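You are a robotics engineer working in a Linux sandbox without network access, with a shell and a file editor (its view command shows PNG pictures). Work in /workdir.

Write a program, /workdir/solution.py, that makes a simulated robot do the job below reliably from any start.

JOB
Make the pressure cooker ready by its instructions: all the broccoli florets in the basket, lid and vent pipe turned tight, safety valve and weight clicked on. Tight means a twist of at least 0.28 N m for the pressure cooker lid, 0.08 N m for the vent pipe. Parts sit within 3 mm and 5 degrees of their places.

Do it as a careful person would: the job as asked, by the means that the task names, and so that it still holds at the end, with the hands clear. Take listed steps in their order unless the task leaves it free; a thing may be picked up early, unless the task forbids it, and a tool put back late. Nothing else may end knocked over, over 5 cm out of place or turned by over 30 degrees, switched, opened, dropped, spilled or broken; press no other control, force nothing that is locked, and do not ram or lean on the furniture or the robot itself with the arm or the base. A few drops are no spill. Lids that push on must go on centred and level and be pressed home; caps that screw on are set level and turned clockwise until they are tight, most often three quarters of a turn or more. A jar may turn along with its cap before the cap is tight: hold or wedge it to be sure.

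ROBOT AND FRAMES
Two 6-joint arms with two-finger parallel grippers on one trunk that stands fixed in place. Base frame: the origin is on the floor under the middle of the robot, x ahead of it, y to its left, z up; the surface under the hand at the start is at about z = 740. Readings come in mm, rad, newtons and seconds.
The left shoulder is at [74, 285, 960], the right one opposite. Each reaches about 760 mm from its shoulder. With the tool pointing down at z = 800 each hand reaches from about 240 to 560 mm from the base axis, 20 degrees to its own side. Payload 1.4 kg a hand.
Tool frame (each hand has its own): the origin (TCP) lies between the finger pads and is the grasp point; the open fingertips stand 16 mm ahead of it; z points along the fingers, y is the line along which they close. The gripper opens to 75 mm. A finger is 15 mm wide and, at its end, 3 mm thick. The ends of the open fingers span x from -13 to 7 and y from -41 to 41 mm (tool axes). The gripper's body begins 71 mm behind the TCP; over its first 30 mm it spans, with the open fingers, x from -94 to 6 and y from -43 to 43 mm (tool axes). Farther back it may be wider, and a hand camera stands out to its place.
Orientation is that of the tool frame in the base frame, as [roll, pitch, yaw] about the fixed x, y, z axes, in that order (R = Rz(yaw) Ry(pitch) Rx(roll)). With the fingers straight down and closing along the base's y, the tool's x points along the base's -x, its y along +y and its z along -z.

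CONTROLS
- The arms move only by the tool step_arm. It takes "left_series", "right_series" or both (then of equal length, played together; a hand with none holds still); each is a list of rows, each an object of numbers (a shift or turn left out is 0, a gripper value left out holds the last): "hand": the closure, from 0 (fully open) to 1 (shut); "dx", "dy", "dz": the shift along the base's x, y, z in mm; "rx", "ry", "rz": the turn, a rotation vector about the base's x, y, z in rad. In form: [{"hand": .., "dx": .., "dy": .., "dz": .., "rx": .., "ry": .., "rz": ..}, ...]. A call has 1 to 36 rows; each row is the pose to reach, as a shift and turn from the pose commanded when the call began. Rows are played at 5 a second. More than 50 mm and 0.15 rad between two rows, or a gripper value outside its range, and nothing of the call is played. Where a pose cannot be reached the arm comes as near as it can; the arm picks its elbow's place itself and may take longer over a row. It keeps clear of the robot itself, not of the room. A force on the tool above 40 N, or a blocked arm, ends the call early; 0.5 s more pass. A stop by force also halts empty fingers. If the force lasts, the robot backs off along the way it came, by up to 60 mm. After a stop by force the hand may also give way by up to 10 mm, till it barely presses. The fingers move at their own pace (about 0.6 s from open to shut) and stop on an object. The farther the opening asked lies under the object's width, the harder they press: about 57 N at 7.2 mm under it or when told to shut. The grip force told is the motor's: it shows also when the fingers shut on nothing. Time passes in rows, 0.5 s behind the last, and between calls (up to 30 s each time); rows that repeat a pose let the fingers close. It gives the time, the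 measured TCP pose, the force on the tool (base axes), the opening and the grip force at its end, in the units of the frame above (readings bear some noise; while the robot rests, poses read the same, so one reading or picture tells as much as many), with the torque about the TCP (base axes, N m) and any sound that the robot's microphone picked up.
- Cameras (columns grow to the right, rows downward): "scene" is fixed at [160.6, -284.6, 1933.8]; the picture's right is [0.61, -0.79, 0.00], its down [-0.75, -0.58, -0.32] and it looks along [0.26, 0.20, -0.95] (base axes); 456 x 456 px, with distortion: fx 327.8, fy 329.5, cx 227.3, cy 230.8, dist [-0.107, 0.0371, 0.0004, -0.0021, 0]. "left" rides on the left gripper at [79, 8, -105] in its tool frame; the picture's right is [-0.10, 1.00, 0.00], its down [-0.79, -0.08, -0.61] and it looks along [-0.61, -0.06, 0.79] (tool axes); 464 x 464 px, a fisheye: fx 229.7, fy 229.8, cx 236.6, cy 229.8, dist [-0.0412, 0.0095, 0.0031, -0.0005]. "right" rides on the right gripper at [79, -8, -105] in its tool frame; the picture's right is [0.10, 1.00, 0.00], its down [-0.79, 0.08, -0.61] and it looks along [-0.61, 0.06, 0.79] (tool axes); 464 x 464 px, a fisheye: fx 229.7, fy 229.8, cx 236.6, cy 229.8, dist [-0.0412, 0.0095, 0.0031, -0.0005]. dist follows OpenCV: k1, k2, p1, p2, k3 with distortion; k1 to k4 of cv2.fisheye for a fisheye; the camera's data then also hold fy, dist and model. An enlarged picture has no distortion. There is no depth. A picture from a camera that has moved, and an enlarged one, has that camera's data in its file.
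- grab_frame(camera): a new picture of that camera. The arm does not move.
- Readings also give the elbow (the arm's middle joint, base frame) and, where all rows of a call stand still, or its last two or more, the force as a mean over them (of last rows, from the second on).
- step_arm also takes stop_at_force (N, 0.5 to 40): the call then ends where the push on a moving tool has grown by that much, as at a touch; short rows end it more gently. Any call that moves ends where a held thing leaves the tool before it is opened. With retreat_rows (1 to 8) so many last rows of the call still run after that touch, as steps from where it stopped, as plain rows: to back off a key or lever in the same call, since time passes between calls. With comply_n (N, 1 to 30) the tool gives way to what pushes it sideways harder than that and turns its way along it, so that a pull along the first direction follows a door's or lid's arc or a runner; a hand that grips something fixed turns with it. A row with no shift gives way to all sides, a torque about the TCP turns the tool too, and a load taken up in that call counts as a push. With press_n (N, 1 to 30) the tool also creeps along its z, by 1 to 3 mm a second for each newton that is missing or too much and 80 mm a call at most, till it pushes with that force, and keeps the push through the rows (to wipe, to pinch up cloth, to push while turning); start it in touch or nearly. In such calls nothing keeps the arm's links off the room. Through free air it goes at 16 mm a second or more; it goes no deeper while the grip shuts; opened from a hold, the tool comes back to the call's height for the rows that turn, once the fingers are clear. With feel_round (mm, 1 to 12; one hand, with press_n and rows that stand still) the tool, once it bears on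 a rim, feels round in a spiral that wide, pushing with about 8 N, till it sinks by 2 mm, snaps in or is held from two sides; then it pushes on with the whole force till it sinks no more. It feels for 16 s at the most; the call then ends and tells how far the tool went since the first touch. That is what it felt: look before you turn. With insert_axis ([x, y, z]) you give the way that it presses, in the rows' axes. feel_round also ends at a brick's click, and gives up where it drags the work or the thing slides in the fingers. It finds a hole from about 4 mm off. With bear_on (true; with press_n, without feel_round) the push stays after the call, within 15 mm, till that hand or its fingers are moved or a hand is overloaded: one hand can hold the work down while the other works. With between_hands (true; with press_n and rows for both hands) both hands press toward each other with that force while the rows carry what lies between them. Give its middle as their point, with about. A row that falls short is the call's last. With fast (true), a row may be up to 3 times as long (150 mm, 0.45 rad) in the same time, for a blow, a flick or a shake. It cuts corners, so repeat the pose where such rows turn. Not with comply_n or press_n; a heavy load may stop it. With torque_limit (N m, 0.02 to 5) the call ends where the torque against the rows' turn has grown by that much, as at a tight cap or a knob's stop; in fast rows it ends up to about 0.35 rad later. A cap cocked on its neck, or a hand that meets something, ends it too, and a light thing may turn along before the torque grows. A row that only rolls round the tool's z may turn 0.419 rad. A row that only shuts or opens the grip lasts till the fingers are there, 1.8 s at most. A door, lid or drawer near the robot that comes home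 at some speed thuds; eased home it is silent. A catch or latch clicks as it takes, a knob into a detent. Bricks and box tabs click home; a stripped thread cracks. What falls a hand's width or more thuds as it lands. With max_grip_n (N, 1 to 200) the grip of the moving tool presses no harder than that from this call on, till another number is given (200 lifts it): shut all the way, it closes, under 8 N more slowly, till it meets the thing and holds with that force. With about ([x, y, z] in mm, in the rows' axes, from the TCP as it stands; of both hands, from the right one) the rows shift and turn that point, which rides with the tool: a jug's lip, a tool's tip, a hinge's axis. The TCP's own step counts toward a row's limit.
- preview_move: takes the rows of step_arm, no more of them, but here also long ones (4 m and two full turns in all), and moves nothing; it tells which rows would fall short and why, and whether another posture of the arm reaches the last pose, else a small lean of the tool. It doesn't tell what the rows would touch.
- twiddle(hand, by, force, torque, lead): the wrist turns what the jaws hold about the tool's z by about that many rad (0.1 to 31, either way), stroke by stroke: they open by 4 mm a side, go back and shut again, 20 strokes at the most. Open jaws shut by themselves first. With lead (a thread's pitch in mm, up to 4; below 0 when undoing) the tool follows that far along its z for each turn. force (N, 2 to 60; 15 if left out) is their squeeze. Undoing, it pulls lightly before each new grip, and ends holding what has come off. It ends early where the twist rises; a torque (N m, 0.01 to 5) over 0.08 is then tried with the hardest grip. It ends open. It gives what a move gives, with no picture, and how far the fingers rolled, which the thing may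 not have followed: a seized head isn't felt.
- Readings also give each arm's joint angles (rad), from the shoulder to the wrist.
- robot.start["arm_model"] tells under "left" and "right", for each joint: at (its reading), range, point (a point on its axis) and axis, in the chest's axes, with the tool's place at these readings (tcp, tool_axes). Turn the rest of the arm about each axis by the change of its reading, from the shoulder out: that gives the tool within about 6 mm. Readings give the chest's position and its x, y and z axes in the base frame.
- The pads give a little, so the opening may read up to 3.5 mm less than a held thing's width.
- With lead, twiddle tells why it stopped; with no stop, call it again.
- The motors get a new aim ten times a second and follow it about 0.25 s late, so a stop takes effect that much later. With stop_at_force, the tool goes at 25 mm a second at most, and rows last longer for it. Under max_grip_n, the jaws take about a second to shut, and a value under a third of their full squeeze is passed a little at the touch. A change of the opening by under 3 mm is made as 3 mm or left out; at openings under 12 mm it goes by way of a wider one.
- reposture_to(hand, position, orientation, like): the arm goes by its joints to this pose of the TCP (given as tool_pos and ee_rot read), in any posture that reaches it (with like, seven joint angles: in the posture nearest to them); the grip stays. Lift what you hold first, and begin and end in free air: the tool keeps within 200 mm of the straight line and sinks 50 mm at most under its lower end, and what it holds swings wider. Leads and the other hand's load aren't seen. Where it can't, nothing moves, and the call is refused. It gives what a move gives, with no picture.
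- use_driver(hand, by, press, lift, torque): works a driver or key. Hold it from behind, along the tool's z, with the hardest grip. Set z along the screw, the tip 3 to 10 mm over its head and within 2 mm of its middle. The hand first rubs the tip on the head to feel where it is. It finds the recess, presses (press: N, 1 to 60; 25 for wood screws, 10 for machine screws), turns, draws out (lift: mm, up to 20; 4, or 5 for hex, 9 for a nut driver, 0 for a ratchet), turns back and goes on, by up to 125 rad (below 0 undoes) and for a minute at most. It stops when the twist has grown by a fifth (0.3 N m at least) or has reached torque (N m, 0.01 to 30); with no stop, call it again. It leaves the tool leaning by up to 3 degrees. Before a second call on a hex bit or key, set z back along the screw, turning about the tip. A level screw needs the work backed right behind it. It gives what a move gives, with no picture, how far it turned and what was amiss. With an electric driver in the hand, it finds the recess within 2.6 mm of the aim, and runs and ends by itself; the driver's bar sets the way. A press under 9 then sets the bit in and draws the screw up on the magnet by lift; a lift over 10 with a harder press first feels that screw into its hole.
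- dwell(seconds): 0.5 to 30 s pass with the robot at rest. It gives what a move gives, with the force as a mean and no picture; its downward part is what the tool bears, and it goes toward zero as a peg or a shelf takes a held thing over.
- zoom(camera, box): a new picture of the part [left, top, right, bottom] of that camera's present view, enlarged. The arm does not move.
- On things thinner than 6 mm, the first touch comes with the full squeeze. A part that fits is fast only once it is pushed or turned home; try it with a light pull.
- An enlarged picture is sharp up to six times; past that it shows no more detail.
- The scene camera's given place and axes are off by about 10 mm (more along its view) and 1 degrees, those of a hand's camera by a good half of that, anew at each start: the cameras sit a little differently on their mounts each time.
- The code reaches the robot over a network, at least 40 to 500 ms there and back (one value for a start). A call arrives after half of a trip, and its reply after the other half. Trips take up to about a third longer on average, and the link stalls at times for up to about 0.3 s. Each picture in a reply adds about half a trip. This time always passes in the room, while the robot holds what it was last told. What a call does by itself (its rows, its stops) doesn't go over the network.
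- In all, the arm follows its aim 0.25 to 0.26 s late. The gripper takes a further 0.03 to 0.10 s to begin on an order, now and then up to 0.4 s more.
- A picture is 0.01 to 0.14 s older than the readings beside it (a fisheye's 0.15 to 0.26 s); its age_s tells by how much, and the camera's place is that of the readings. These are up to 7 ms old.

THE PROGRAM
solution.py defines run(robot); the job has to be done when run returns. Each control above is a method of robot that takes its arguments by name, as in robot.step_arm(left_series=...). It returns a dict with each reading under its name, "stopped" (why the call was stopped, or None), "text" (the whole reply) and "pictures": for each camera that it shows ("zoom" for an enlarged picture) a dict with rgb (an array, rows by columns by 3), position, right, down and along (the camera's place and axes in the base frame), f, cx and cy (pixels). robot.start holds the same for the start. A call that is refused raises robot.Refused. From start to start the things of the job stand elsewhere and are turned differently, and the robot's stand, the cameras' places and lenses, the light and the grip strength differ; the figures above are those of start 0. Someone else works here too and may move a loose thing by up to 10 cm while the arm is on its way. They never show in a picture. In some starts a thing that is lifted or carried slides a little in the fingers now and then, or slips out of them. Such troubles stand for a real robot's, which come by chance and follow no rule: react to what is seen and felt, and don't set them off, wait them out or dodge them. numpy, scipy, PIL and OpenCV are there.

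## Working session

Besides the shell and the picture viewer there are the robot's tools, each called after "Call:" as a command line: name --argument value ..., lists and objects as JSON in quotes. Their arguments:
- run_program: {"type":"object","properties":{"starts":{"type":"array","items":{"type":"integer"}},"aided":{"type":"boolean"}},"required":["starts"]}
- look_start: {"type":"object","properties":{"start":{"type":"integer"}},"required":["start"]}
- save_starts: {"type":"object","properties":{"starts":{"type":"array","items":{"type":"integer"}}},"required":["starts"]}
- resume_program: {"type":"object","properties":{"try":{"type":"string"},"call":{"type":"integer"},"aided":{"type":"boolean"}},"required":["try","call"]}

Start 0 reads:
t: 0.0
left_tool_pos: [272.7, 28.9, 1000.6]
left_ee_rot: [3.141, 0.004, 3.138]
left_wrist_force: [-0.4, 0.5, 0.9]
left_wrist_torque: [-0.04, 0.02, 0.02]
left_opening: 75.1
left_gripper_force: 0.2
left_joint angles: [0.815, 0.401, 0.0, 1.257, 1.48, 1.574, 0.812]
left_elbow: [145.0, 210.0, 1203.0]
right_tool_pos: [318.7, -232.5, 1000.6]
right_ee_rot: [3.138, 0.0, -3.14]
right_wrist_force: [-0.6, 0.8, 1.1]
right_wrist_torque: [0.03, -0.02, 0.02]
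right_opening: 75.1
right_gripper_force: 0.0
right_joint angles: [0.216, 0.147, 0.0, 1.587, 1.408, 1.567, 0.215]
right_elbow: [117.0, -287.0, 1220.9]
chest position: [-0.1, 0.0, 960.1]
chest axes: [[1.0, -0.0002, 0.0], [0.0002, 1.0, 0.0], [0.0, 0.0, 1.0]]
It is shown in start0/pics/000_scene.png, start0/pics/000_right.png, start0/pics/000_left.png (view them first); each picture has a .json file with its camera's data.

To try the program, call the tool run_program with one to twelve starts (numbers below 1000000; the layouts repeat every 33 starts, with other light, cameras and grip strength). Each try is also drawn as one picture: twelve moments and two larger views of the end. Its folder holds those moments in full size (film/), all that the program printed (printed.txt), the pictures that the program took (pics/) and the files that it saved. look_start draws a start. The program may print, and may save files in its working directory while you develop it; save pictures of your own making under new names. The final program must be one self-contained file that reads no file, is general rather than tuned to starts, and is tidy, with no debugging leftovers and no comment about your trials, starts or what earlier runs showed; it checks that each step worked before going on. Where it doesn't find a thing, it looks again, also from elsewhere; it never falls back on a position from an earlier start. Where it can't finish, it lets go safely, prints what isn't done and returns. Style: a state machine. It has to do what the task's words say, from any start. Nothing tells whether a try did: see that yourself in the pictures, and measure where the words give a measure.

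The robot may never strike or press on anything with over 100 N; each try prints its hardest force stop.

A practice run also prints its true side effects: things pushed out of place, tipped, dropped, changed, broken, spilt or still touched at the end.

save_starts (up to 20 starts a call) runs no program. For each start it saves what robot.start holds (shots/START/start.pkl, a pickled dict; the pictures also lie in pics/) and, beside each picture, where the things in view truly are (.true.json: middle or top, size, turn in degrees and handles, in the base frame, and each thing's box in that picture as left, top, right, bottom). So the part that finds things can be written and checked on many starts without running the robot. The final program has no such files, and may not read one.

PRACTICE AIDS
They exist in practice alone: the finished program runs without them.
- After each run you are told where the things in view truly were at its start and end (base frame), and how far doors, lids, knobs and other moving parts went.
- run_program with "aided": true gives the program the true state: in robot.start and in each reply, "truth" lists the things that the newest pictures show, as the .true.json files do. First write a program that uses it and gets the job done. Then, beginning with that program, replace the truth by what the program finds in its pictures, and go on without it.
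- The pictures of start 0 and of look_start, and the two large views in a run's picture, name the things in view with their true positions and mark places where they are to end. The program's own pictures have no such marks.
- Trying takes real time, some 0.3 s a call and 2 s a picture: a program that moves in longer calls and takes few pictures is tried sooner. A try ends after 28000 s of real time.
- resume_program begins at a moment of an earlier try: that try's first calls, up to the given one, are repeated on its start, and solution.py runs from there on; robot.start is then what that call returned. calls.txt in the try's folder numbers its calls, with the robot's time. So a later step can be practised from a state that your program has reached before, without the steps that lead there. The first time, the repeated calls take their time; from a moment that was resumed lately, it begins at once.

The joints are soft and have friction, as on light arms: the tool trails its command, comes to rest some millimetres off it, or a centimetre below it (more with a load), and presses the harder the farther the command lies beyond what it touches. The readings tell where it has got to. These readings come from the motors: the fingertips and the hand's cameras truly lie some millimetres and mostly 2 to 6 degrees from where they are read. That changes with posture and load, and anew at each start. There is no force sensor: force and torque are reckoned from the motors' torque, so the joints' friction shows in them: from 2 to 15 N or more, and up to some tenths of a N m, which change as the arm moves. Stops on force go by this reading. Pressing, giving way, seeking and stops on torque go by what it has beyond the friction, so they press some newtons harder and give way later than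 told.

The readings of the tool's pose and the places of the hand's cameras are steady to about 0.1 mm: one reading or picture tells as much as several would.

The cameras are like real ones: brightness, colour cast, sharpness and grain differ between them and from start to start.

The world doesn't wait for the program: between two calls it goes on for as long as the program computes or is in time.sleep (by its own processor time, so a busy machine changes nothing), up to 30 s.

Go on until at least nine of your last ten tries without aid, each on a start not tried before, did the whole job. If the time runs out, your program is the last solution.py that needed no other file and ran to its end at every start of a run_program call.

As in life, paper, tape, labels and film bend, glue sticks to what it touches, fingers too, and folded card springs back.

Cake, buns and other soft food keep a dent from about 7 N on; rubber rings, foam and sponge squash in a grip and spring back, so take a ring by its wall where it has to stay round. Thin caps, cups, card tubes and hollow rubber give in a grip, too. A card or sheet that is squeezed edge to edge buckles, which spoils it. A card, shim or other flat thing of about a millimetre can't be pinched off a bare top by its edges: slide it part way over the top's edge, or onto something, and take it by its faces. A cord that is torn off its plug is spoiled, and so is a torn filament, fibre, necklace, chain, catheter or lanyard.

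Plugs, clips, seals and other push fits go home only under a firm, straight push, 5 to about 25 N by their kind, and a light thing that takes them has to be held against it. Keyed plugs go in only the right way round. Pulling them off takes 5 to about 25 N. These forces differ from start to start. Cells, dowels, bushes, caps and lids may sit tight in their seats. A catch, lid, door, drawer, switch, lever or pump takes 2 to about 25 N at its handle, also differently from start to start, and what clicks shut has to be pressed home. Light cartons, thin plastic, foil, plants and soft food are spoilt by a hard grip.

```bash
cd /workdir; ls -laR . | head -50; cat start0/pics/*.json; nproc; free -g; python3 -c "import numpy, scipy, cv2; print(numpy.__version__, scipy.__version__, cv2.__version__)"
```

```text
.:
total 16
drwxr-xr-x  4 agent agent 4096 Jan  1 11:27 .
drwxr-xr-x 22 root  root  4096 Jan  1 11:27 ..
drwxr-xr-x  2 agent agent 4096 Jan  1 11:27 pics
drwxr-xr-x  3 agent agent 4096 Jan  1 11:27 start0

./pics:
total 8
drwxr-xr-x 2 agent agent 4096 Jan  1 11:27 .
drwxr-xr-x 4 agent agent 4096 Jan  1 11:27 ..

./start0:
total 12
drwxr-xr-x 3 agent agent 4096 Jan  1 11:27 .
drwxr-xr-x 4 agent agent 4096 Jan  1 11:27 ..
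drwxr-xr-x 2 agent agent 4096 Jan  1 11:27 pics

./start0/pics:
total 960
drwxr-xr-x 2 agent agent   4096 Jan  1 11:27 .
drwxr-xr-x 3 agent agent   4096 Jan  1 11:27 ..
-rw-r--r-- 1 agent agent    273 Jan  1  1970 000_left.json
-rw-r--r-- 1 agent agent 305453 Jan  1  1970 000_left.png
-rw-r--r-- 1 agent agent    272 Jan  1  1970 000_right.json
-rw-r--r-- 1 agent agent 314010 Jan  1  1970 000_right.png
-rw-r--r-- 1 agent agent    273 Jan  1  1970 000_scene.json
-rw-r--r-- 1 agent agent 338163 Jan  1  1970 000_scene.png
{"position": [191.9, 36.5, 1103.2], "right": [0.0992, 0.9951, 0.0004], "down": [0.7836, -0.0784, 0.6163], "along": [0.6132, -0.0608, -0.7875], "f": 229.7, "cx": 236.6, "cy": 229.8, "fy": 229.8, "dist": [-0.0412, 0.0095, 0.0031, -0.0005], "model": "fisheye", "age_s": 0.228}{"position": [240.0, -240.8, 1105.3], "right": [-0.1002, 0.995, 0.0047], "down": [0.786, 0.0763, 0.6135], "along": [0.6101, 0.0651, -0.7897], "f": 229.7, "cx": 236.6, "cy": 229.8, "fy": 229.8, "dist": [-0.0412, 0.0095, 0.0031, -0.0005], "model": "fisheye", "age_s": 0.218}{"position": [160.6, -284.6, 1933.8], "right": [0.6087, -0.7934, 0.0], "down": [-0.751, -0.5761, -0.3226], "along": [0.256, 0.1964, -0.9465], "f": 327.8, "cx": 227.3, "cy": 230.8, "fy": 329.5, "dist": [-0.107, 0.0371, 0.0004, -0.0021, 0], "model": "radial", "age_s": 0.107}2
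               total        used        free      shared  buff/cache   available
Mem:               3           0           3           0           0           3
Swap:              0           0           0
2.3.5 1.16.1 4.12.0
```

View /workdir/start0/pics/000_scene.png

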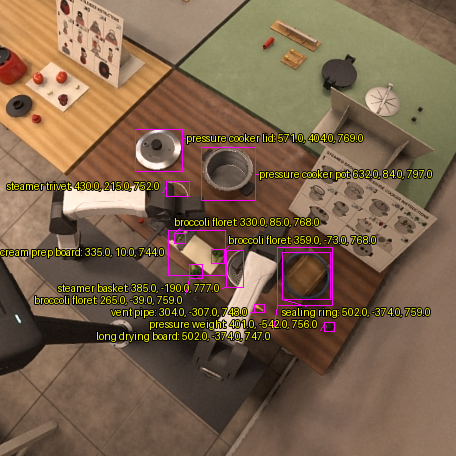

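View /workdir/start0/pics/000_right.png

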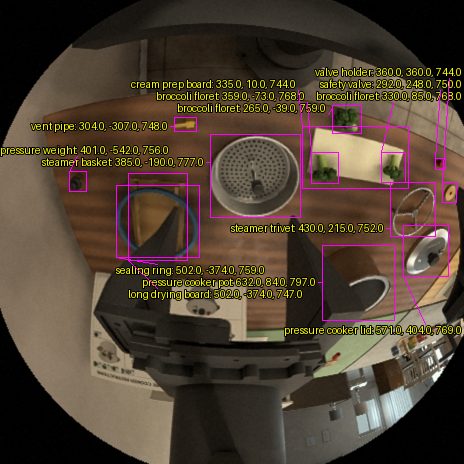

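View /workdir/start0/pics/000_left.png

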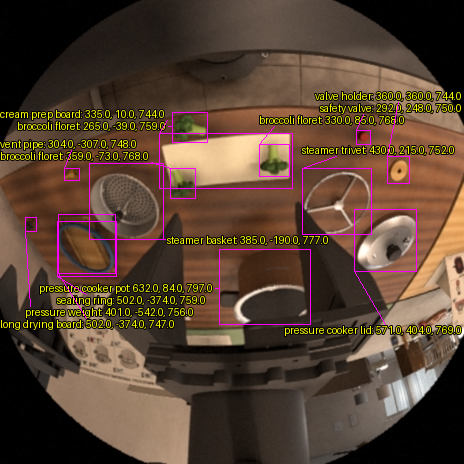

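```bash
cd /workdir; cat > solution.py <<'EOF'
import numpy as np, pickle
from PIL import Image
def run(robot):
    s = robot.start
    print({k:(v if k not in ('pictures',) else list(v)) for k,v in s.items()})
    for name, box in [('card',[290,140,440,290]),('card1',[300,145,380,225]),('card2',[360,170,440,250]),('card3',[290,190,370,270]),('card4',[340,200,420,280]),('lid',[120,115,200,195]),('pot',[190,135,270,215]),('ring',[270,240,350,320])]:
        r = robot.zoom(camera='scene', box=box)
        p = r['pictures']['zoom']
        print(name, {k:v for k,v in p.items() if k!='rgb'}, p['rgb'].shape)
        Image.fromarray(p['rgb']).save('z_%s.png'%name)
    print(r['text'])
EOF
```

```text
(no output)
```

Call:
run_program --starts '[0]' --aided true

```text
start 0: the program ran to its end; ended at 2 s after 8 calls; force stops 0; side effects: none; picture: runs/001_start0/film.png
truly, at the start (base frame, mm): pressure cooker pot middle [632.0, 84.0, 797.0], turned -95.0 degrees; steamer trivet middle [430.0, 215.0, 752.0], turned -81.0 degrees; steamer basket middle [385.0, -190.0, 777.0], turned -90.0 degrees; broccoli floret middle [330.0, 85.0, 768.0], turned -90.0 degrees; broccoli floret middle [265.0, -39.0, 759.0], turned -173.0 degrees; broccoli floret middle [359.0, -73.0, 768.0], turned -64.0 degrees; sealing ring middle [502.0, -374.0, 759.0], turned -96.0 degrees; pressure cooker lid middle [571.0, 404.0, 769.0], turned -68.0 degrees; safety valve middle [292.0, 248.0, 750.0], turned 51.0 degrees; vent pipe middle [304.0, -307.0, 748.0], turned -84.0 degrees; pressure weight middle [401.0, -542.0, 756.0], turned -161.0 degrees; cream prep board middle [335.0, 10.0, 744.0], turned -90.0 degrees; long drying board middle [502.0, -374.0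, 747.0], turned -96.0 degrees; valve holder middle [360.0, 360.0, 744.0], turned -90.0 degrees
truly, at the end (base frame, mm): pressure cooker pot middle [632.0, 84.0, 797.0], turned -95.0 degrees; steamer trivet middle [430.0, 215.0, 752.0], turned -81.0 degrees; steamer basket middle [385.0, -190.0, 777.0], turned -90.0 degrees; broccoli floret middle [330.0, 85.0, 768.0], turned -90.0 degrees; broccoli floret middle [265.0, -39.0, 759.0], turned -173.0 degrees; broccoli floret middle [359.0, -73.0, 768.0], turned -64.0 degrees; sealing ring middle [502.0, -374.0, 759.0], turned -96.0 degrees; pressure cooker lid middle [571.0, 404.0, 769.0], turned -68.0 degrees; safety valve middle [292.0, 248.0, 750.0], turned 51.0 degrees; vent pipe middle [304.0, -307.0, 748.0], turned -84.0 degrees; pressure weight middle [401.0, -542.0, 756.0], turned -161.0 degrees; cream prep board middle [335.0, 10.0, 744.0], turned -90.0 degrees; long drying board middle [502.0, -374.0, 747.0], turned -96.0 degrees; valve holder middle [360.0, 360.0, 744.0], turned -90.0 degrees
 [362.7, -233.2, 280.9], [401.4, -224.7, 207.0], [362.8, -233.1, 171.6]], 'axis': [[0.0, 0.0, 1.0], [-0.2154, 0.9765, 0.0], [0.0, 0.0, 0.0], [-0.2154, 0.9765, 0.0], [-0.2154, 0.9765, 0.0], [-0.9765, -0.2154, -0.0009], [0.0, 0.0043, -1.0]], 'slides': [False, False, False, False, False, False, False], 'tcp': [318.8, -232.6, 40.6], 'tool_axes': [[-1.0, -0.0017, 0.0], [-0.0017, 1.0, 0.0043], [0.0, 0.0043, -1.0]]}}}
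card {'position': array([ 160.6, -284.6, 1933.8]), 'right': array([ 0.6087, -0.7934,  0.    ]), 'down': array([-0.751 , -0.5761, -0.3226]), 'along': array([ 0.256 ,  0.1964, -0.9465]), 'f': 926.0, 'cx': -178.2, 'cy': 275.2, 'age_s': 0.053} (456, 456, 3)
card1 {'position': array([ 160.6, -284.6, 1933.8]), 'right': array([ 0.6087, -0.7934,  0.    ]), 'down': array([-0.751 , -0.5761, -0.3226]), 'along': array([ 0.256 ,  0.1964, -0.9465]), 'f': 1765.4, 'cx': -394.0, 'cy': 481.0, 'age_s': 0.082} (456, 456, 3)
card2 {'position': array([ 160.6, -284.6, 1933.8]), 'right': array([ 0.6087, -0.7934,  0.    ]), 'down': array([-0.751 , -0.5761, -0.3226]), 'along': array([ 0.256 ,  0.1964, -0.9465]), 'f': 1693.3, 'cx': -699.5, 'cy': 340.5, 'age_s': 0.055} (456, 456, 3)
card3 {'position': array([ 160.6, -284.6, 1933.8]), 'right': array([ 0.6087, -0.7934,  0.    ]), 'down': array([-0.751 , -0.5761, -0.3226]), 'along': array([ 0.256 ,  0.1964, -0.9465]), 'f': 1797.2, 'cx': -345.7, 'cy': 232.5, 'age_s': 0.094} (456, 456, 3)
card4 {'position': array([ 160.6, -284.6, 1933.8]), 'right': array([ 0.6087, -0.7934,  0.    ]), 'down': array([-0.751 , -0.5761, -0.3226]), 'along': array([ 0.256 ,  0.1964, -0.9465]), 'f': 1729.5, 'cx': -603.6, 'cy': 177.8, 'age_s': 0.067} (456, 456, 3)
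lid {'position': array([ 160.6, -284.6, 1933.8]), 'right': array([ 0.6087, -0.7934,  0.    ]), 'down': array([-0.751 , -0.5761, -0.3226]), 'along': array([ 0.256 ,  0.1964, -0.9465]), 'f': 1818.3, 'cx': 607.6, 'cy': 653.9, 'age_s': 0.106} (456, 456, 3)
pot {'position': array([ 160.6, -284.6, 1933.8]), 'right': array([ 0.6087, -0.7934,  0.    ]), 'down': array([-0.751 , -0.5761, -0.3226]), 'along': array([ 0.256 ,  0.1964, -0.9465]), 'f': 1847.9, 'cx': 212.0, 'cy': 544.1, 'age_s': 0.089} (456, 456, 3)
ring {'position': array([ 160.6, -284.6, 1933.8]), 'right': array([ 0.6087, -0.7934,  0.    ]), 'down': array([-0.751 , -0.5761, -0.3226]), 'along': array([ 0.256 ,  0.1964, -0.9465]), 'f': 1801.0, 'cx': -235.3, 'cy': -46.7, 'age_s': 0.081} (456, 456, 3)
5.49 times; it has an f, cx and cy of its own
```

Call:
save_starts --starts '[0,1,2,3,4,5,6,7,8,9,10,11]'

```text
shots/0: start.pkl, pics/000_scene.true.json, pics/000_right.true.json, pics/000_left.true.json
shots/1: start.pkl, pics/000_scene.true.json, pics/000_right.true.json, pics/000_left.true.json
shots/2: start.pkl, pics/000_scene.true.json, pics/000_right.true.json, pics/000_left.true.json
shots/3: start.pkl, pics/000_scene.true.json, pics/000_right.true.json, pics/000_left.true.json
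shots/4: start.pkl, pics/000_scene.true.json, pics/000_right.true.json, pics/000_left.true.json
shots/5: start.pkl, pics/000_scene.true.json, pics/000_right.true.json, pics/000_left.true.json
shots/6: start.pkl, pics/000_scene.true.json, pics/000_right.true.json, pics/000_left.true.json
shots/7: start.pkl, pics/000_scene.true.json, pics/000_right.true.json, pics/000_left.true.json
shots/8: start.pkl, pics/000_scene.true.json, pics/000_right.true.json, pics/000_left.true.json
shots/9: start.pkl, pics/000_scene.true.json, pics/000_right.true.json, pics/000_left.true.json
shots/10: start.pkl, pics/000_scene.true.json, pics/000_right.true.json, pics/000_left.true.json
shots/11: start.pkl, pics/000_scene.true.json, pics/000_right.true.json, pics/000_left.true.json
```

```bash
cd /workdir; find runs | head -60; cat runs/001_start0/printed.txt | head -c 7000; echo; cat shots/0/pics/000_scene.true.json; cat runs/001_start0/calls.txt
```

```text
runs
runs/001_start0
runs/001_start0/z_card1.png
runs/001_start0/film
runs/001_start0/film/01_0s.png
runs/001_start0/film/03_0s.png
runs/001_start0/film/07_2s.png
runs/001_start0/film/06_2s.png
runs/001_start0/film/09_2s.png
runs/001_start0/film/02_0s.png
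runs/001_start0/film/00_0s.png
runs/001_start0/film/04_0s.png
runs/001_start0/film/05_0s.png
runs/001_start0/film/10_2s.png
runs/001_start0/film/11_2s.png
runs/001_start0/film/08_2s.png
runs/001_start0/calls.txt
runs/001_start0/z_pot.png
runs/001_start0/solution.py
runs/001_start0/z_card2.png
runs/001_start0/z_lid.png
runs/001_start0/z_card3.png
runs/001_start0/printed.txt
runs/001_start0/z_ring.png
runs/001_start0/z_card.png
runs/001_start0/pics
runs/001_start0/pics/007_zoom.json
runs/001_start0/pics/004_zoom.png
runs/001_start0/pics/008_zoom.png
runs/001_start0/pics/000_scene.png
runs/001_start0/pics/003_zoom.json
runs/001_start0/pics/005_zoom.png
runs/001_start0/pics/000_left.json
runs/001_start0/pics/000_left.png
runs/001_start0/pics/002_zoom.json
runs/001_start0/pics/000_scene.json
runs/001_start0/pics/007_zoom.png
runs/001_start0/pics/008_zoom.json
runs/001_start0/pics/000_right.png
runs/001_start0/pics/001_zoom.png
runs/001_start0/pics/001_zoom.json
runs/001_start0/pics/006_zoom.json
runs/001_start0/pics/006_zoom.png
runs/001_start0/pics/004_zoom.json
runs/001_start0/pics/003_zoom.png
runs/001_start0/pics/002_zoom.png
runs/001_start0/pics/005_zoom.json
runs/001_start0/pics/000_right.json
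runs/001_start0/z_card4.png
runs/001_start0/film.png
{'stopped': None, 'text': 't: 0.0\nleft_tool_pos: [272.7, 28.9, 1000.6]\nleft_ee_rot: [3.141, 0.004, 3.138]\nleft_wrist_force: [-0.4, 0.5, 0.9]\nleft_wrist_torque: [-0.04, 0.02, 0.02]\nleft_opening: 75.1\nleft_gripper_force: 0.2\nleft_joint angles: [0.815, 0.401, 0.0, 1.257, 1.48, 1.574, 0.812]\nleft_elbow: [145.0, 210.0, 1203.0]\nright_tool_pos: [318.7, -232.5, 1000.6]\nright_ee_rot: [3.138, 0.0, -3.14]\nright_wrist_force: [-0.6, 0.8, 1.1]\nright_wrist_torque: [0.03, -0.02, 0.02]\nright_opening: 75.1\nright_gripper_force: 0.0\nright_joint angles: [0.216, 0.147, 0.0, 1.587, 1.408, 1.567, 0.215]\nright_elbow: [117.0, -287.0, 1220.9]\nchest position: [-0.1, 0.0, 960.1]\nchest axes: [[1.0, -0.0002, 0.0], [0.0002, 1.0, 0.0], [0.0, 0.0, 1.0]]', 't': 0.0, 'left_tool_pos': [272.7, 28.9, 1000.6], 'left_ee_rot': [3.141, 0.004, 3.138], 'left_wrist_force': [-0.4, 0.5, 0.9], 'left_wrist_torque': [-0.04, 0.02, 0.02], 'left_opening': 75.1, 'left_gripper_force': 0.2, 'left_joint angles': [0.815, 0.401, 0.0, 1.257, 1.48, 1.574, 0.812], 'left_elbow': [145.0, 210.0, 1203.0], 'right_tool_pos': [318.7, -232.5, 1000.6], 'right_ee_rot': [3.138, 0.0, -3.14], 'right_wrist_force': [-0.6, 0.8, 1.1], 'right_wrist_torque': [0.03, -0.02, 0.02], 'right_opening': 75.1, 'right_gripper_force': 0.0, 'right_joint angles': [0.216, 0.147, 0.0, 1.587, 1.408, 1.567, 0.215], 'right_elbow': [117.0, -287.0, 1220.9], 'chest position': [-0.1, 0.0, 960.1], 'chest axes': [[1.0, -0.0002, 0.0], [0.0002, 1.0, 0.0], [0.0, 0.0, 1.0]], 'truth': [{'name': 'pressure cooker pot', 'centre': [632.0, 84.0, 797.0], 'size': [244.0, 184.0, 114.0], 'yaw': -95.0, 'tilt': 0, 'foot_top_z': [740.0, 854.0]}, {'name': 'steamer trivet', 'centre': [430.0, 215.0, 752.0], 'size': [145.0, 145.0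, 25.0], 'yaw': -81.0, 'tilt': 0, 'foot_top_z': [740.0, 765.0]}, {'name': 'steamer basket', 'centre': [385.0, -190.0, 777.0], 'size': [146.0, 146.0, 74.0], 'yaw': -90.0, 'tilt': 0, 'foot_top_z': [740.0, 814.0]}, {'name': 'broccoli floret', 'centre': [330.0, 85.0, 768.0], 'size': [46.0, 50.0, 40.0], 'yaw': -90.0, 'tilt': 0, 'foot_top_z': [748.0, 788.0]}, {'name': 'broccoli floret', 'centre': [265.0, -39.0, 759.0], 'size': [46.0, 50.0, 41.0], 'yaw': -173.0, 'tilt': 49, 'foot_top_z': [723.0, 795.0]}, {'name': 'broccoli floret', 'centre': [359.0, -73.0, 768.0], 'size': [46.0, 49.0, 40.0], 'yaw': -64.0, 'tilt': 0, 'foot_top_z': [748.0, 788.0]}, {'name': 'sealing ring', 'centre': [502.0, -374.0, 759.0], 'size': [174.0, 174.0, 9.0], 'yaw': -96.0, 'tilt': 0, 'foot_top_z': [755.0, 764.0]}, {'name': 'pressure cooker lid', 'centre': [571.0, 404.0, 769.0], 'size': [195.0, 195.0, 58.0], 'yaw': -68.0, 'tilt': 0, 'foot_top_z': [740.0, 798.0]}, {'name': 'safety valve', 'centre': [292.0, 248.0, 750.0], 'size': [18.0, 18.0, 20.0], 'yaw': 51.0, 'tilt': 0, 'foot_top_z': [740.0, 760.0]}, {'name': 'vent pipe', 'centre': [304.0, -307.0, 748.0], 'size': [17.0, 20.0, 32.0], 'yaw': -84.0, 'tilt': 90, 'foot_top_z': [740.0, 757.0]}, {'name': 'pressure weight', 'centre': [401.0, -542.0, 756.0], 'size': [30.0, 30.0, 33.0], 'yaw': -161.0, 'tilt': 0, 'foot_top_z': [740.0, 773.0]}, {'name': 'cream prep board', 'centre': [335.0, 10.0, 744.0], 'size': [210.0, 85.0, 8.0], 'yaw': -90.0, 'tilt': 0, 'foot_top_z': [740.0, 748.0]}, {'name': 'long drying board', 'centre': [502.0, -374.0, 747.0], 'size': [110.0, 190.0, 15.0], 'yaw': -96.0, 'tilt': 0, 'foot_top_z': [740.0, 755.0]}, {'name': 'valve holder', 'centre': [360.0, 360.0, 744.0], 'size': [48.0, 46.0, 9.0], 'yaw': -90.0, 'tilt': 0, 'foot_top_z': [740.0, 749.0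]}], 'pictures': ['scene', 'right', 'left'], 'arm_model': {'left': {'at': [0.81437, 0.4023, 0.0, 1.25734, 1.47917, 1.57376, 0.81193], 'range': [[-2.58309, 3.01942], [-1.53589, 2.05949], [0.0, 0.0], [0.03491, 3.05433], [-1.53589, 1.53589], [0.03491, 3.10669], [-2.05949, 2.05949]], 'point': [[60.0, 300.0, -40.9], [73.7, 285.4, 0.0], [73.7, 285.4, 0.0], [144.6, 210.3, 242.9], [315.8, 28.9, 280.9], [343.1, 0.1, 207.0], [316.1, 28.8, 171.6]], 'axis': [[0.0, 0.0, -1.0], [0.7273, 0.6863, 0.0], [0.0, 0.0, 0.0], [0.7273, 0.6863, 0.0], [0.7273, 0.6863, 0.0], [0.6863, -0.7273, 0.0027], [-0.004, 0.0, 1.0]], 'slides': [False, False, False, False, False, False, False], 'tcp': [272.6, 28.9, 40.5], 'tool_axes': [[-1.0, 0.0024, -0.004], [0.0024, 1.0, 0.0001], [0.004, 0.0, -1.0]]}, 'right': {'at': [0.21712, 0.14661, 0.0, 1.58598, 1.40813, 1.56661, 0.21537], 'range': [[-2.58309, 3.01942], [-1.53589, 2.05949], [0.0, 0.0], [0.03491, 3.05433], [-1.53589, 1.53589], [0.03491, 3.10669], [-2.05949, 2.05949]], 'point': [[60.0, -300.0, -40.9], [79.5, -295.7, 0.0], [79.5, -295.7, 0.0], [117.2, -287.4, 261.2], [362.7, -233.2, 280.9], [401.4, -224.7, 207.0], [362.8, -233.1, 171.6]], 'axis': [[0.0, 0.0, 1.0], [-0.2154, 0.9765, 0.0], [0.0, 0.0, 0.0], [-0.2154, 0.9765, 0.0], [-0.2154, 0.9765, 0.0], [-0.9765, -0.2154, -0.0009], [0.0, 0.0043, -1.0]], 'slides': [False, False, False, False, False, False, False], 'tcp': [318.8, -232.6, 40.6], 'tool_axes': [[-1.0, -0.0017, 0.0], [-0.0017, 1.0, 0.0043], [0.0, 0.0043, -1.0]]}}}
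card {'position': array([ 160.6, -284.6, 1933.8]), 'right': array([ 0.6087, -0.7934,  0.    ]), 'down': array([-0.751 , -0.5761, -0.3226]), 'along': array([ 0.256 ,  0.1964, -0.9465]), 'f': 926.0, 'cx': -178.2, 'cy': 275.2, 'age_s': 0.053} (456, 456, 3)
card1 {'position': array([ 160.6, -284.6, 1933.8]), 'right': array([ 0.6087, -0.7934,  0.    ]), 'down': array([-0.751 , -0.5761, -0.3226]), 'along': array([ 0.256 ,  0.1964, -0.9465]), 'f': 1765.4, 'cx': -394.0, 'cy': 481.0, 'age_s': 0.082} (456, 456, 3)
card2 {'position': array([ 160.6, -284.6, 1933.8]), 'right': array([ 0.6087, -0.7934,  0.    ]), 'down': array([-0.751 , -0.5761, -0.3226]), 'along': array([ 0.256 ,  0.1964, -0.9465]), 'f': 1693.3, 'cx': -699.5, 'cy': 340.5, 'age_s': 0.055} (456, 456, 3)
card3 {'position': array([ 160.6, -284.6, 1933.8]), 'right': array([ 0.6087, -0.7934,  0.    ]), 'down': array([-0.751 , -0.5761, -0.3226]), 'along': array([ 0.256 ,  0.1964, -0.9465]), 'f': 1797.2, 'cx': -345.7, 'cy': 232.5, 'age_s': 0.094} (456, 456, 3)
card4 {'position': array([ 160.6, -284.6, 1933.8]), 'right': array([ 0.6087, -0.7934,  0.    ]), 'down': array([-0.751 , -0.5761, -0.3226]), 'along': array([ 0.256 ,  0.1964, -0.9465]), 'f': 1729.5, 'cx': -603.6, 'cy': 177.8, 'age_s': 0.067} (456, 456, 3)
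lid {'position': array([ 160.6, -284.6, 1933.8]), 'right': array([ 0.6087, -0.7934,  0.    ]), 'down': array([-0.751 , -0.5761, -0.3226]), 'along': array([ 0.256 ,  0.1964, -0.9465]), 'f': 1818.3, 'cx': 607.6, 'cy': 653.9, 'age_s': 0.106} (456, 456, 3)
pot {'position': array([ 160.6, -284.6, 1933.8]), 'right': array([ 0.6087, -0.7934,  0.    ]), 'down': array([-0.751 , -0.5761, -0.3226]), 'along': array([ 0.256 ,  0.1964, -0.9465]), 'f': 1847.9, 'cx': 212.0, 'cy': 544.1, 'age_s': 0.089} (456, 456, 3)
ring {'position': array([ 160.6, -284.6, 1933.8]), 'right': array([ 0.6087, -0.7934,  0.    ]), 'down': array([-0.751 , -0.5761, -0.3226]), 'along':
{"time_s": 0.0, "things": [{"name": "pressure cooker pot", "centre": [632.0, 84.0, 797.0], "size": [244.0, 184.0, 114.0], "yaw": -95.0, "tilt": 0, "foot_top_z": [740.0, 854.0], "box": [201, 147, 255, 200]}, {"name": "steamer trivet", "centre": [430.0, 215.0, 752.0], "size": [145.0, 145.0, 25.0], "yaw": -81.0, "tilt": 0, "foot_top_z": [740.0, 765.0], "box": [166, 181, 189, 196]}, {"name": "steamer basket", "centre": [385.0, -190.0, 777.0], "size": [146.0, 146.0, 74.0], "yaw": -90.0, "tilt": 0, "foot_top_z": [740.0, 814.0], "box": [226, 250, 243, 287]}, {"name": "broccoli floret", "centre": [330.0, 85.0, 768.0], "size": [46.0, 50.0, 40.0], "yaw": -90.0, "tilt": 0, "foot_top_z": [748.0, 788.0], "box": [174, 233, 185, 243]}, {"name": "broccoli floret", "centre": [265.0, -39.0, 759.0], "size": [46.0, 50.0, 41.0], "yaw": -173.0, "tilt": 49, "foot_top_z": [723.0, 795.0], "box": [189, 264, 202, 278]}, {"name": "broccoli floret", "centre": [359.0, -73.0, 768.0], "size": [46.0, 49.0, 40.0], "yaw": -64.0, "tilt": 0, "foot_top_z": [748.0, 788.0], "box": [211, 249, 224, 263]}, {"name": "sealing ring", "centre": [502.0, -374.0, 759.0], "size":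 [174.0, 174.0, 9.0], "yaw": -96.0, "tilt": 0, "foot_top_z": [755.0, 764.0], "box": [282, 252, 330, 299]}, {"name": "pressure cooker lid", "centre": [571.0, 404.0, 769.0], "size": [195.0, 195.0, 58.0], "yaw": -68.0, "tilt": 0, "foot_top_z": [740.0, 798.0], "box": [135, 129, 182, 171]}, {"name": "safety valve", "centre": [292.0, 248.0, 750.0], "size": [18.0, 18.0, 20.0], "yaw": 51.0, "tilt": 0, "foot_top_z": [740.0, 760.0]}, {"name": "vent pipe", "centre": [304.0, -307.0, 748.0], "size": [17.0, 20.0, 32.0], "yaw": -84.0, "tilt": 90, "foot_top_z": [740.0, 757.0], "box": [254, 304, 264, 312]}, {"name": "pressure weight", "centre": [401.0, -542.0, 756.0], "size": [30.0, 30.0, 33.0], "yaw": -161.0, "tilt": 0, "foot_top_z": [740.0, 773.0], "box": [324, 322, 334, 331]}, {"name": "cream prep board", "centre": [335.0, 10.0, 744.0], "size": [210.0, 85.0, 8.0], "yaw": -90.0, "tilt": 0, "foot_top_z": [740.0, 748.0], "box": [168, 230, 225, 275]}, {"name": "long drying board", "centre": [502.0, -374.0, 747.0], "size": [110.0, 190.0, 15.0], "yaw": -96.0, "tilt": 0, "foot_top_z": [740.0, 755.0], "box": [277, 247, 332, 305]}, {"name": "valve holder", "centre": [360.0, 360.0, 744.0], "size": [48.0, 46.0, 9.0], "yaw": -90.0, "tilt": 0, "foot_top_z": [740.0, 749.0]}]}1 0.1 s zoom
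2 0.3 s zoom
3 0.6 s zoom
4 0.8 s zoom
5 1.0 s zoom
6 1.3 s zoom
7 1.5 s zoom
8 1.8 s zoom
```

View /workdir/runs/001_start0/z_card.png

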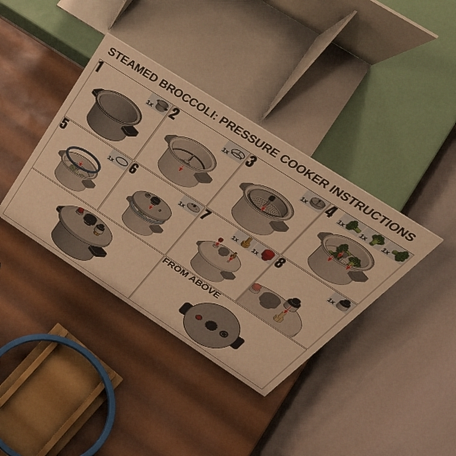

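View /workdir/runs/001_start0/film.png

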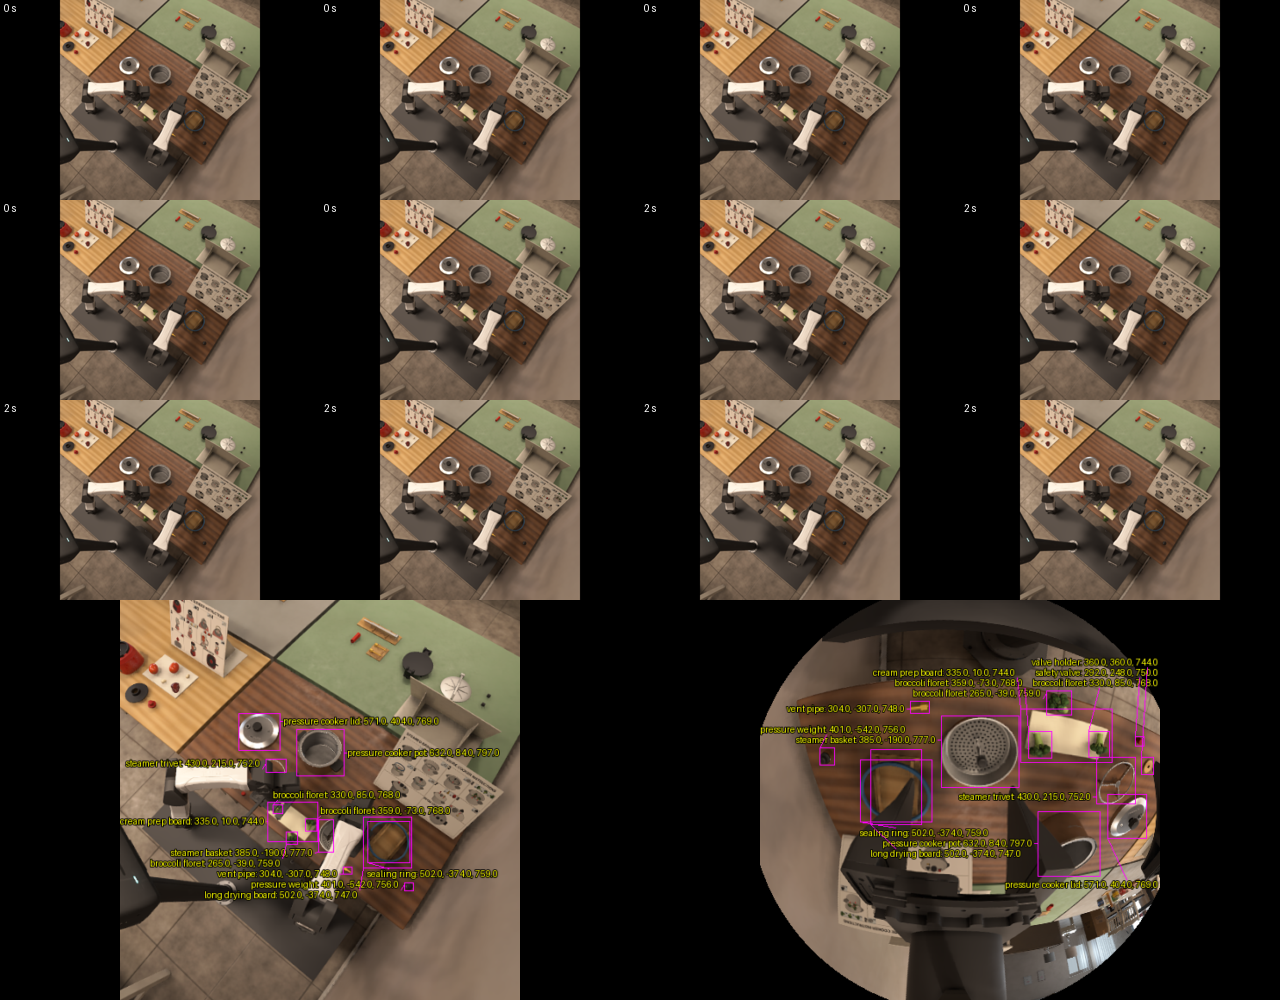

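```bash
cd /workdir; mkdir -p tmp; python3 -c "
from PIL import Image
ims=[Image.open('runs/001_start0/z_%s.png'%n) for n in ['card1','card2','card3','card4','lid','pot']]
W=Image.new('RGB',(456*3,912))
for i,m in enumerate(ims): W.paste(m,((i%3)*456,(i//3)*456))
W.save('tmp/a.png')"
```

```text
(no output)
```

View /workdir/tmp/a.png

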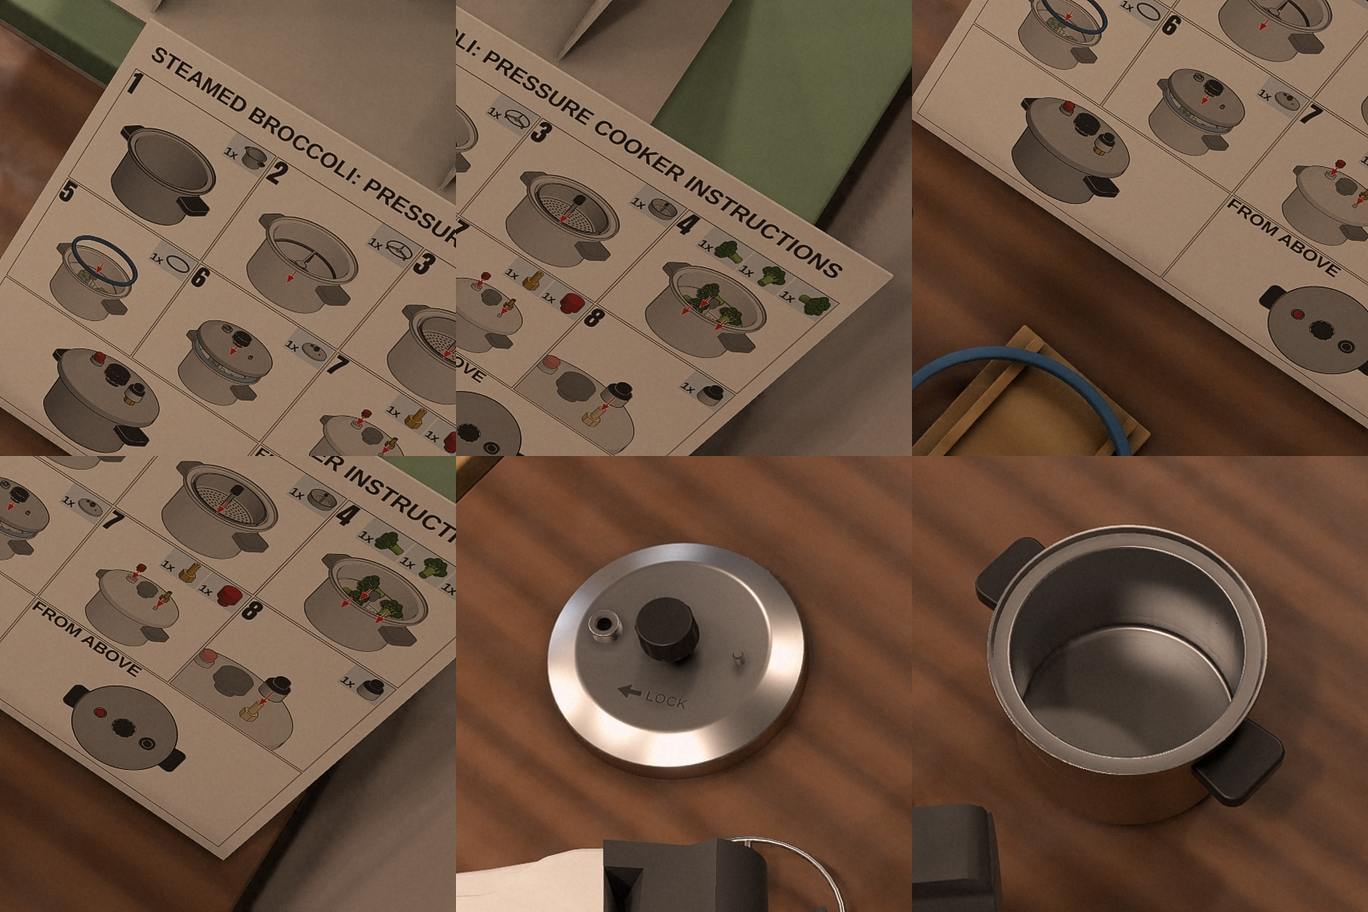

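```bash
cd /workdir; python3 -c "
from PIL import Image
W=Image.new('RGB',(456*4,456*3))
for i in range(12): W.paste(Image.open('shots/%d/pics/000_scene.png'%i),((i%4)*456,(i//4)*456))
W.save('tmp/a.png')
import json,pickle
for i in range(12):
    T={}
    s=pickle.load(open('shots/%d/start.pkl'%i,'rb'))
    print('---',i,s['left_tool_pos'],s['right_tool_pos'],s['chest position'], s['pictures']['scene']['position'])
    for c in ['scene','left','right']:
        for t in json.load(open('shots/%d/pics/000_%s.true.json'%(i,c)))['things']:
            T[(t['name'],tuple(t['centre']))]=t
    print('; '.join('%s %s y%d t%d'%(t['name'].split()[-1],[int(x) for x in t['centre']],t['yaw'],t['tilt']) for t in T.values()))
    if i<3: print([t['size'] for t in T.values()])
"
```

```text
--- 0 [272.7, 28.9, 1000.6] [318.7, -232.5, 1000.6] [-0.1, 0.0, 960.1] [ 160.6 -284.6 1933.8]
pot [632, 84, 797] y-95 t0; trivet [430, 215, 752] y-81 t0; basket [385, -190, 777] y-90 t0; floret [330, 85, 768] y-90 t0; floret [265, -39, 759] y-173 t49; floret [359, -73, 768] y-64 t0; ring [502, -374, 759] y-96 t0; lid [571, 404, 769] y-68 t0; valve [292, 248, 750] y51 t0; pipe [304, -307, 748] y-84 t90; weight [401, -542, 756] y-161 t0; board [335, 10, 744] y-90 t0; board [502, -374, 747] y-96 t0; holder [360, 360, 744] y-90 t0
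[[244.0, 184.0, 114.0], [145.0, 145.0, 25.0], [146.0, 146.0, 74.0], [46.0, 50.0, 40.0], [46.0, 50.0, 41.0], [46.0, 49.0, 40.0], [174.0, 174.0, 9.0], [195.0, 195.0, 58.0], [18.0, 18.0, 20.0], [17.0, 20.0, 32.0], [30.0, 30.0, 33.0], [210.0, 85.0, 8.0], [110.0, 190.0, 15.0], [48.0, 46.0, 9.0]]
--- 1 [276.3, 438.5, 998.3] [298.6, -148.5, 1022.6] [0.1, 0.0, 959.9] [ 331.7  -54.  1926.1]
pot [620, 10, 797] y-90 t0; trivet [479, 215, 752] y-69 t0; basket [485, -190, 777] y-90 t0; floret [430, 85, 768] y-90 t0; floret [430, 10, 769] y-90 t0; floret [423, -71, 768] y-18 t0; ring [658, -318, 759] y-89 t0; lid [740, 280, 769] y-162 t0; valve [466, 430, 750] y-24 t0; pipe [486, -396, 748] y150 t90; weight [431, -359, 756] y-26 t0; holder [460, 360, 744] y-90 t0; board [435, 10, 744] y-90 t0
[[244.0, 184.0, 114.0], [145.0, 145.0, 25.0], [146.0, 146.0, 74.0], [46.0, 50.0, 40.0], [46.0, 50.0, 41.0], [46.0, 49.0, 40.0], [174.0, 174.0, 9.0], [195.0, 195.0, 58.0], [18.0, 18.0, 20.0], [17.0, 20.0, 32.0], [30.0, 30.0, 33.0], [48.0, 46.0, 9.0], [210.0, 85.0, 8.0]]
--- 2 [241.4, 484.2, 1000.3] [260.1, -84.0, 1000.8] [-0.1, -0.0, 960.2] [ 255.   242.5 1911.7]
pot [629, 102, 797] y-87 t0; trivet [443, 353, 752] y-79 t0; basket [404, -78, 777] y-93 t0; floret [380, 235, 768] y-90 t0; floret [380, 160, 769] y-90 t0; floret [380, 85, 768] y-90 t0; ring [628, -197, 759] y-92 t0; lid [745, 379, 769] y-98 t0; valve [362, 582, 750] y-175 t0; pipe [361, -196, 748] y-21 t90; weight [448, -274, 756] y107 t0; holder [410, 510, 744] y-90 t0; board [385, 160, 744] y-90 t0
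[[244.0, 184.0, 114.0], [145.0, 145.0, 25.0], [146.0, 146.0, 74.0], [46.0, 50.0, 40.0], [46.0, 50.0, 41.0], [46.0, 49.0, 40.0], [174.0, 174.0, 9.0], [195.0, 195.0, 58.0], [18.0, 18.0, 20.0], [17.0, 20.0, 32.0], [30.0, 30.0, 33.0], [48.0, 46.0, 9.0], [210.0, 85.0, 8.0]]
--- 3 [229.3, 493.3, 999.2] [269.2, -43.8, 1000.0] [-0.0, 0.1, 959.9] [ 182.6 -121.1 1846.1]
pot [520, 160, 797] y-90 t0; trivet [417, 362, 752] y-73 t0; basket [362, -50, 777] y-89 t0; floret [330, 235, 768] y-90 t0; floret [330, 160, 769] y-90 t0; floret [313, 81, 768] y-159 t0; ring [557, -228, 759] y-83 t0; lid [668, 444, 769] y-66 t0; valve [494, 583, 750] y83 t0; pipe [505, -37, 748] y-71 t90; weight [388, -223, 756] y3 t0; holder [360, 510, 744] y-90 t0; board [335, 160, 744] y-90 t0; board [557, -228, 747] y-83 t0
--- 4 [259.6, 85.6, 1027.9] [286.1, -171.8, 1021.8] [-0.1, -0.0, 959.9] [ 155.8  783.7 1462.1]
pot [520, 60, 797] y-90 t0; trivet [377, 272, 752] y-78 t0; basket [373, -147, 777] y-89 t0; floret [330, 135, 768] y-90 t0; floret [276, 70, 764] y106 t14; floret [345, -25, 768] y-169 t0; ring [586, -204, 759] y-75 t0; lid [720, 348, 769] y140 t0; valve [522, 322, 750] y68 t0; pipe [405, -336, 748] y-108 t90; weight [353, -319, 756] y45 t0; board [335, 60, 744] y-90 t0; board [586, -204, 747] y-75 t0; holder [360, 410, 744] y-90 t0
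--- 5 [300.5, 145.4, 1029.1] [313.4, -116.3, 999.3] [-0.0, 0.0, 960.0] [  58.2 -135.5 2243.8]
pot [562, 63, 797] y-93 t0; trivet [380, 260, 752] y-70 t0; basket [385, -140, 777] y-90 t0; floret [330, 135, 768] y-90 t0; floret [330, 60, 769] y-90 t0; floret [300, -15, 767] y-26 t3; ring [518, -307, 759] y-98 t0; lid [540, 392, 769] y-47 t0; valve [313, 466, 750] y87 t0; pipe [360, -265, 748] y21 t90; weight [343, -316, 756] y-169 t0; board [335, 60, 744] y-90 t0; board [518, -307, 747] y-98 t0; holder [360, 410, 744] y-90 t0
--- 6 [307.9, 128.0, 1000.8] [306.4, -132.9, 1000.7] [-0.0, 0.2, 960.0] [-141.4 1072.4 1224.3]
pot [626, 8, 797] y-95 t0; trivet [469, 339, 752] y-180 t0; basket [435, -90, 777] y-90 t0; floret [379, 182, 768] y-76 t0; floret [398, 109, 769] y-76 t0; floret [416, 37, 768] y-76 t0; ring [567, -273, 759] y-105 t0; lid [754, 295, 769] y-107 t0; valve [580, 349, 750] y143 t0; pipe [390, -226, 748] y68 t90; weight [419, -361, 756] y45 t0; board [402, 111, 744] y-76 t0; board [567, -273, 747] y-105 t0; holder [410, 460, 744] y-90 t0
--- 7 [317.5, 234.6, 999.5] [267.4, -56.4, 999.8] [-0.1, 0.0, 960.0] [ 331.8  -37.2 1904.8]
pot [620, 160, 797] y-90 t0; trivet [508, 383, 752] y-85 t0; basket [485, -40, 777] y-90 t0; floret [430, 235, 768] y-90 t0; floret [430, 160, 769] y-90 t0; floret [412, 84, 768] y-36 t0; ring [574, -219, 759] y-84 t0; lid [665, 478, 769] y-56 t0; valve [398, 560, 750] y-125 t0; pipe [420, -239, 748] y-170 t90; weight [378, -192, 756] y-21 t0; board [435, 160, 744] y-90 t0; holder [460, 510, 744] y-90 t0; board [574, -219, 747] y-84 t0
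--- 8 [261.0, 80.3, 1020.4] [259.6, -209.6, 1034.3] [0.0, 0.0, 960.1] [  29.1  869.7 1173.1]
pot [520, 10, 797] y-90 t0; trivet [389, 207, 752] y-74 t0; basket [431, -194, 777] y-88 t0; floret [330, 85, 768] y-90 t0; floret [329, 0, 769] y171 t0; floret [330, -65, 768] y-90 t0; ring [537, -376, 759] y-93 t0; lid [646, 339, 769] y67 t0; valve [371, 356, 751] y-68 t0; pipe [395, -352, 748] y-13 t90; weight [321, -392, 756] y-96 t0; board [335, 10, 744] y-90 t0; holder [371, 356, 744] y-68 t0; board [537, -376, 747] y-93 t0
--- 9 [262.4, 78.0, 999.2] [231.0, -491.6, 998.6] [-0.2, 0.0, 959.9] [ 275.2 -272.1 1872.7]
pot [570, 10, 797] y-90 t0; trivet [430, 210, 752] y-70 t0; basket [435, -190, 777] y-90 t0; floret [365, 79, 768] y-90 t0; floret [365, 4, 769] y-90 t0; floret [365, -71, 768] y-90 t0; ring [587, -361, 759] y-89 t0; lid [671, 343, 769] y-40 t0; valve [351, 377, 750] y-7 t0; pipe [397, -333, 748] y-175 t90; weight [449, -391, 756] y-154 t0; board [370, 4, 744] y-90 t0; holder [410, 360, 744] y-90 t0
--- 10 [307.3, 129.8, 1000.7] [256.6, -95.5, 1000.4] [-0.3, 0.2, 960.0] [ 160.9 -187.4 1848.7]
pot [478, 98, 797] y178 t0; trivet [325, 311, 752] y-71 t0; basket [297, -121, 777] y-94 t0; floret [271, 182, 768] y-90 t0; floret [272, 107, 769] y-90 t0; floret [272, 32, 768] y-90 t0; ring [513, -219, 759] y-76 t0; lid [543, 340, 769] y-70 t0; valve [227, 453, 750] y-38 t0; pipe [338, -234, 748] y-5 t90; weight [333, -318, 756] y-5 t0; board [276, 107, 744] y-90 t0; board [513, -219, 747] y-76 t0; holder [310, 460, 744] y-90 t0
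--- 11 [269.0, 453.2, 998.6] [252.4, -471.1, 998.9] [-0.0, 0.1, 960.0] [ 173.   -67.7 1921.4]
pot [620, 60, 797] y-90 t0; trivet [554, 275, 752] y-93 t0; basket [474, -146, 777] y-90 t0; floret [430, 135, 768] y-90 t0; floret [430, 60, 769] y-90 t0; floret [430, -15, 768] y-90 t0; ring [653, -333, 759] y-84 t0; lid [790, 476, 769] y52 t0; valve [513, 461, 750] y28 t0; pipe [445, -260, 748] y116 t90; weight [456, -341, 756] y-167 t0; holder [460, 410, 744] y-90 t0
```

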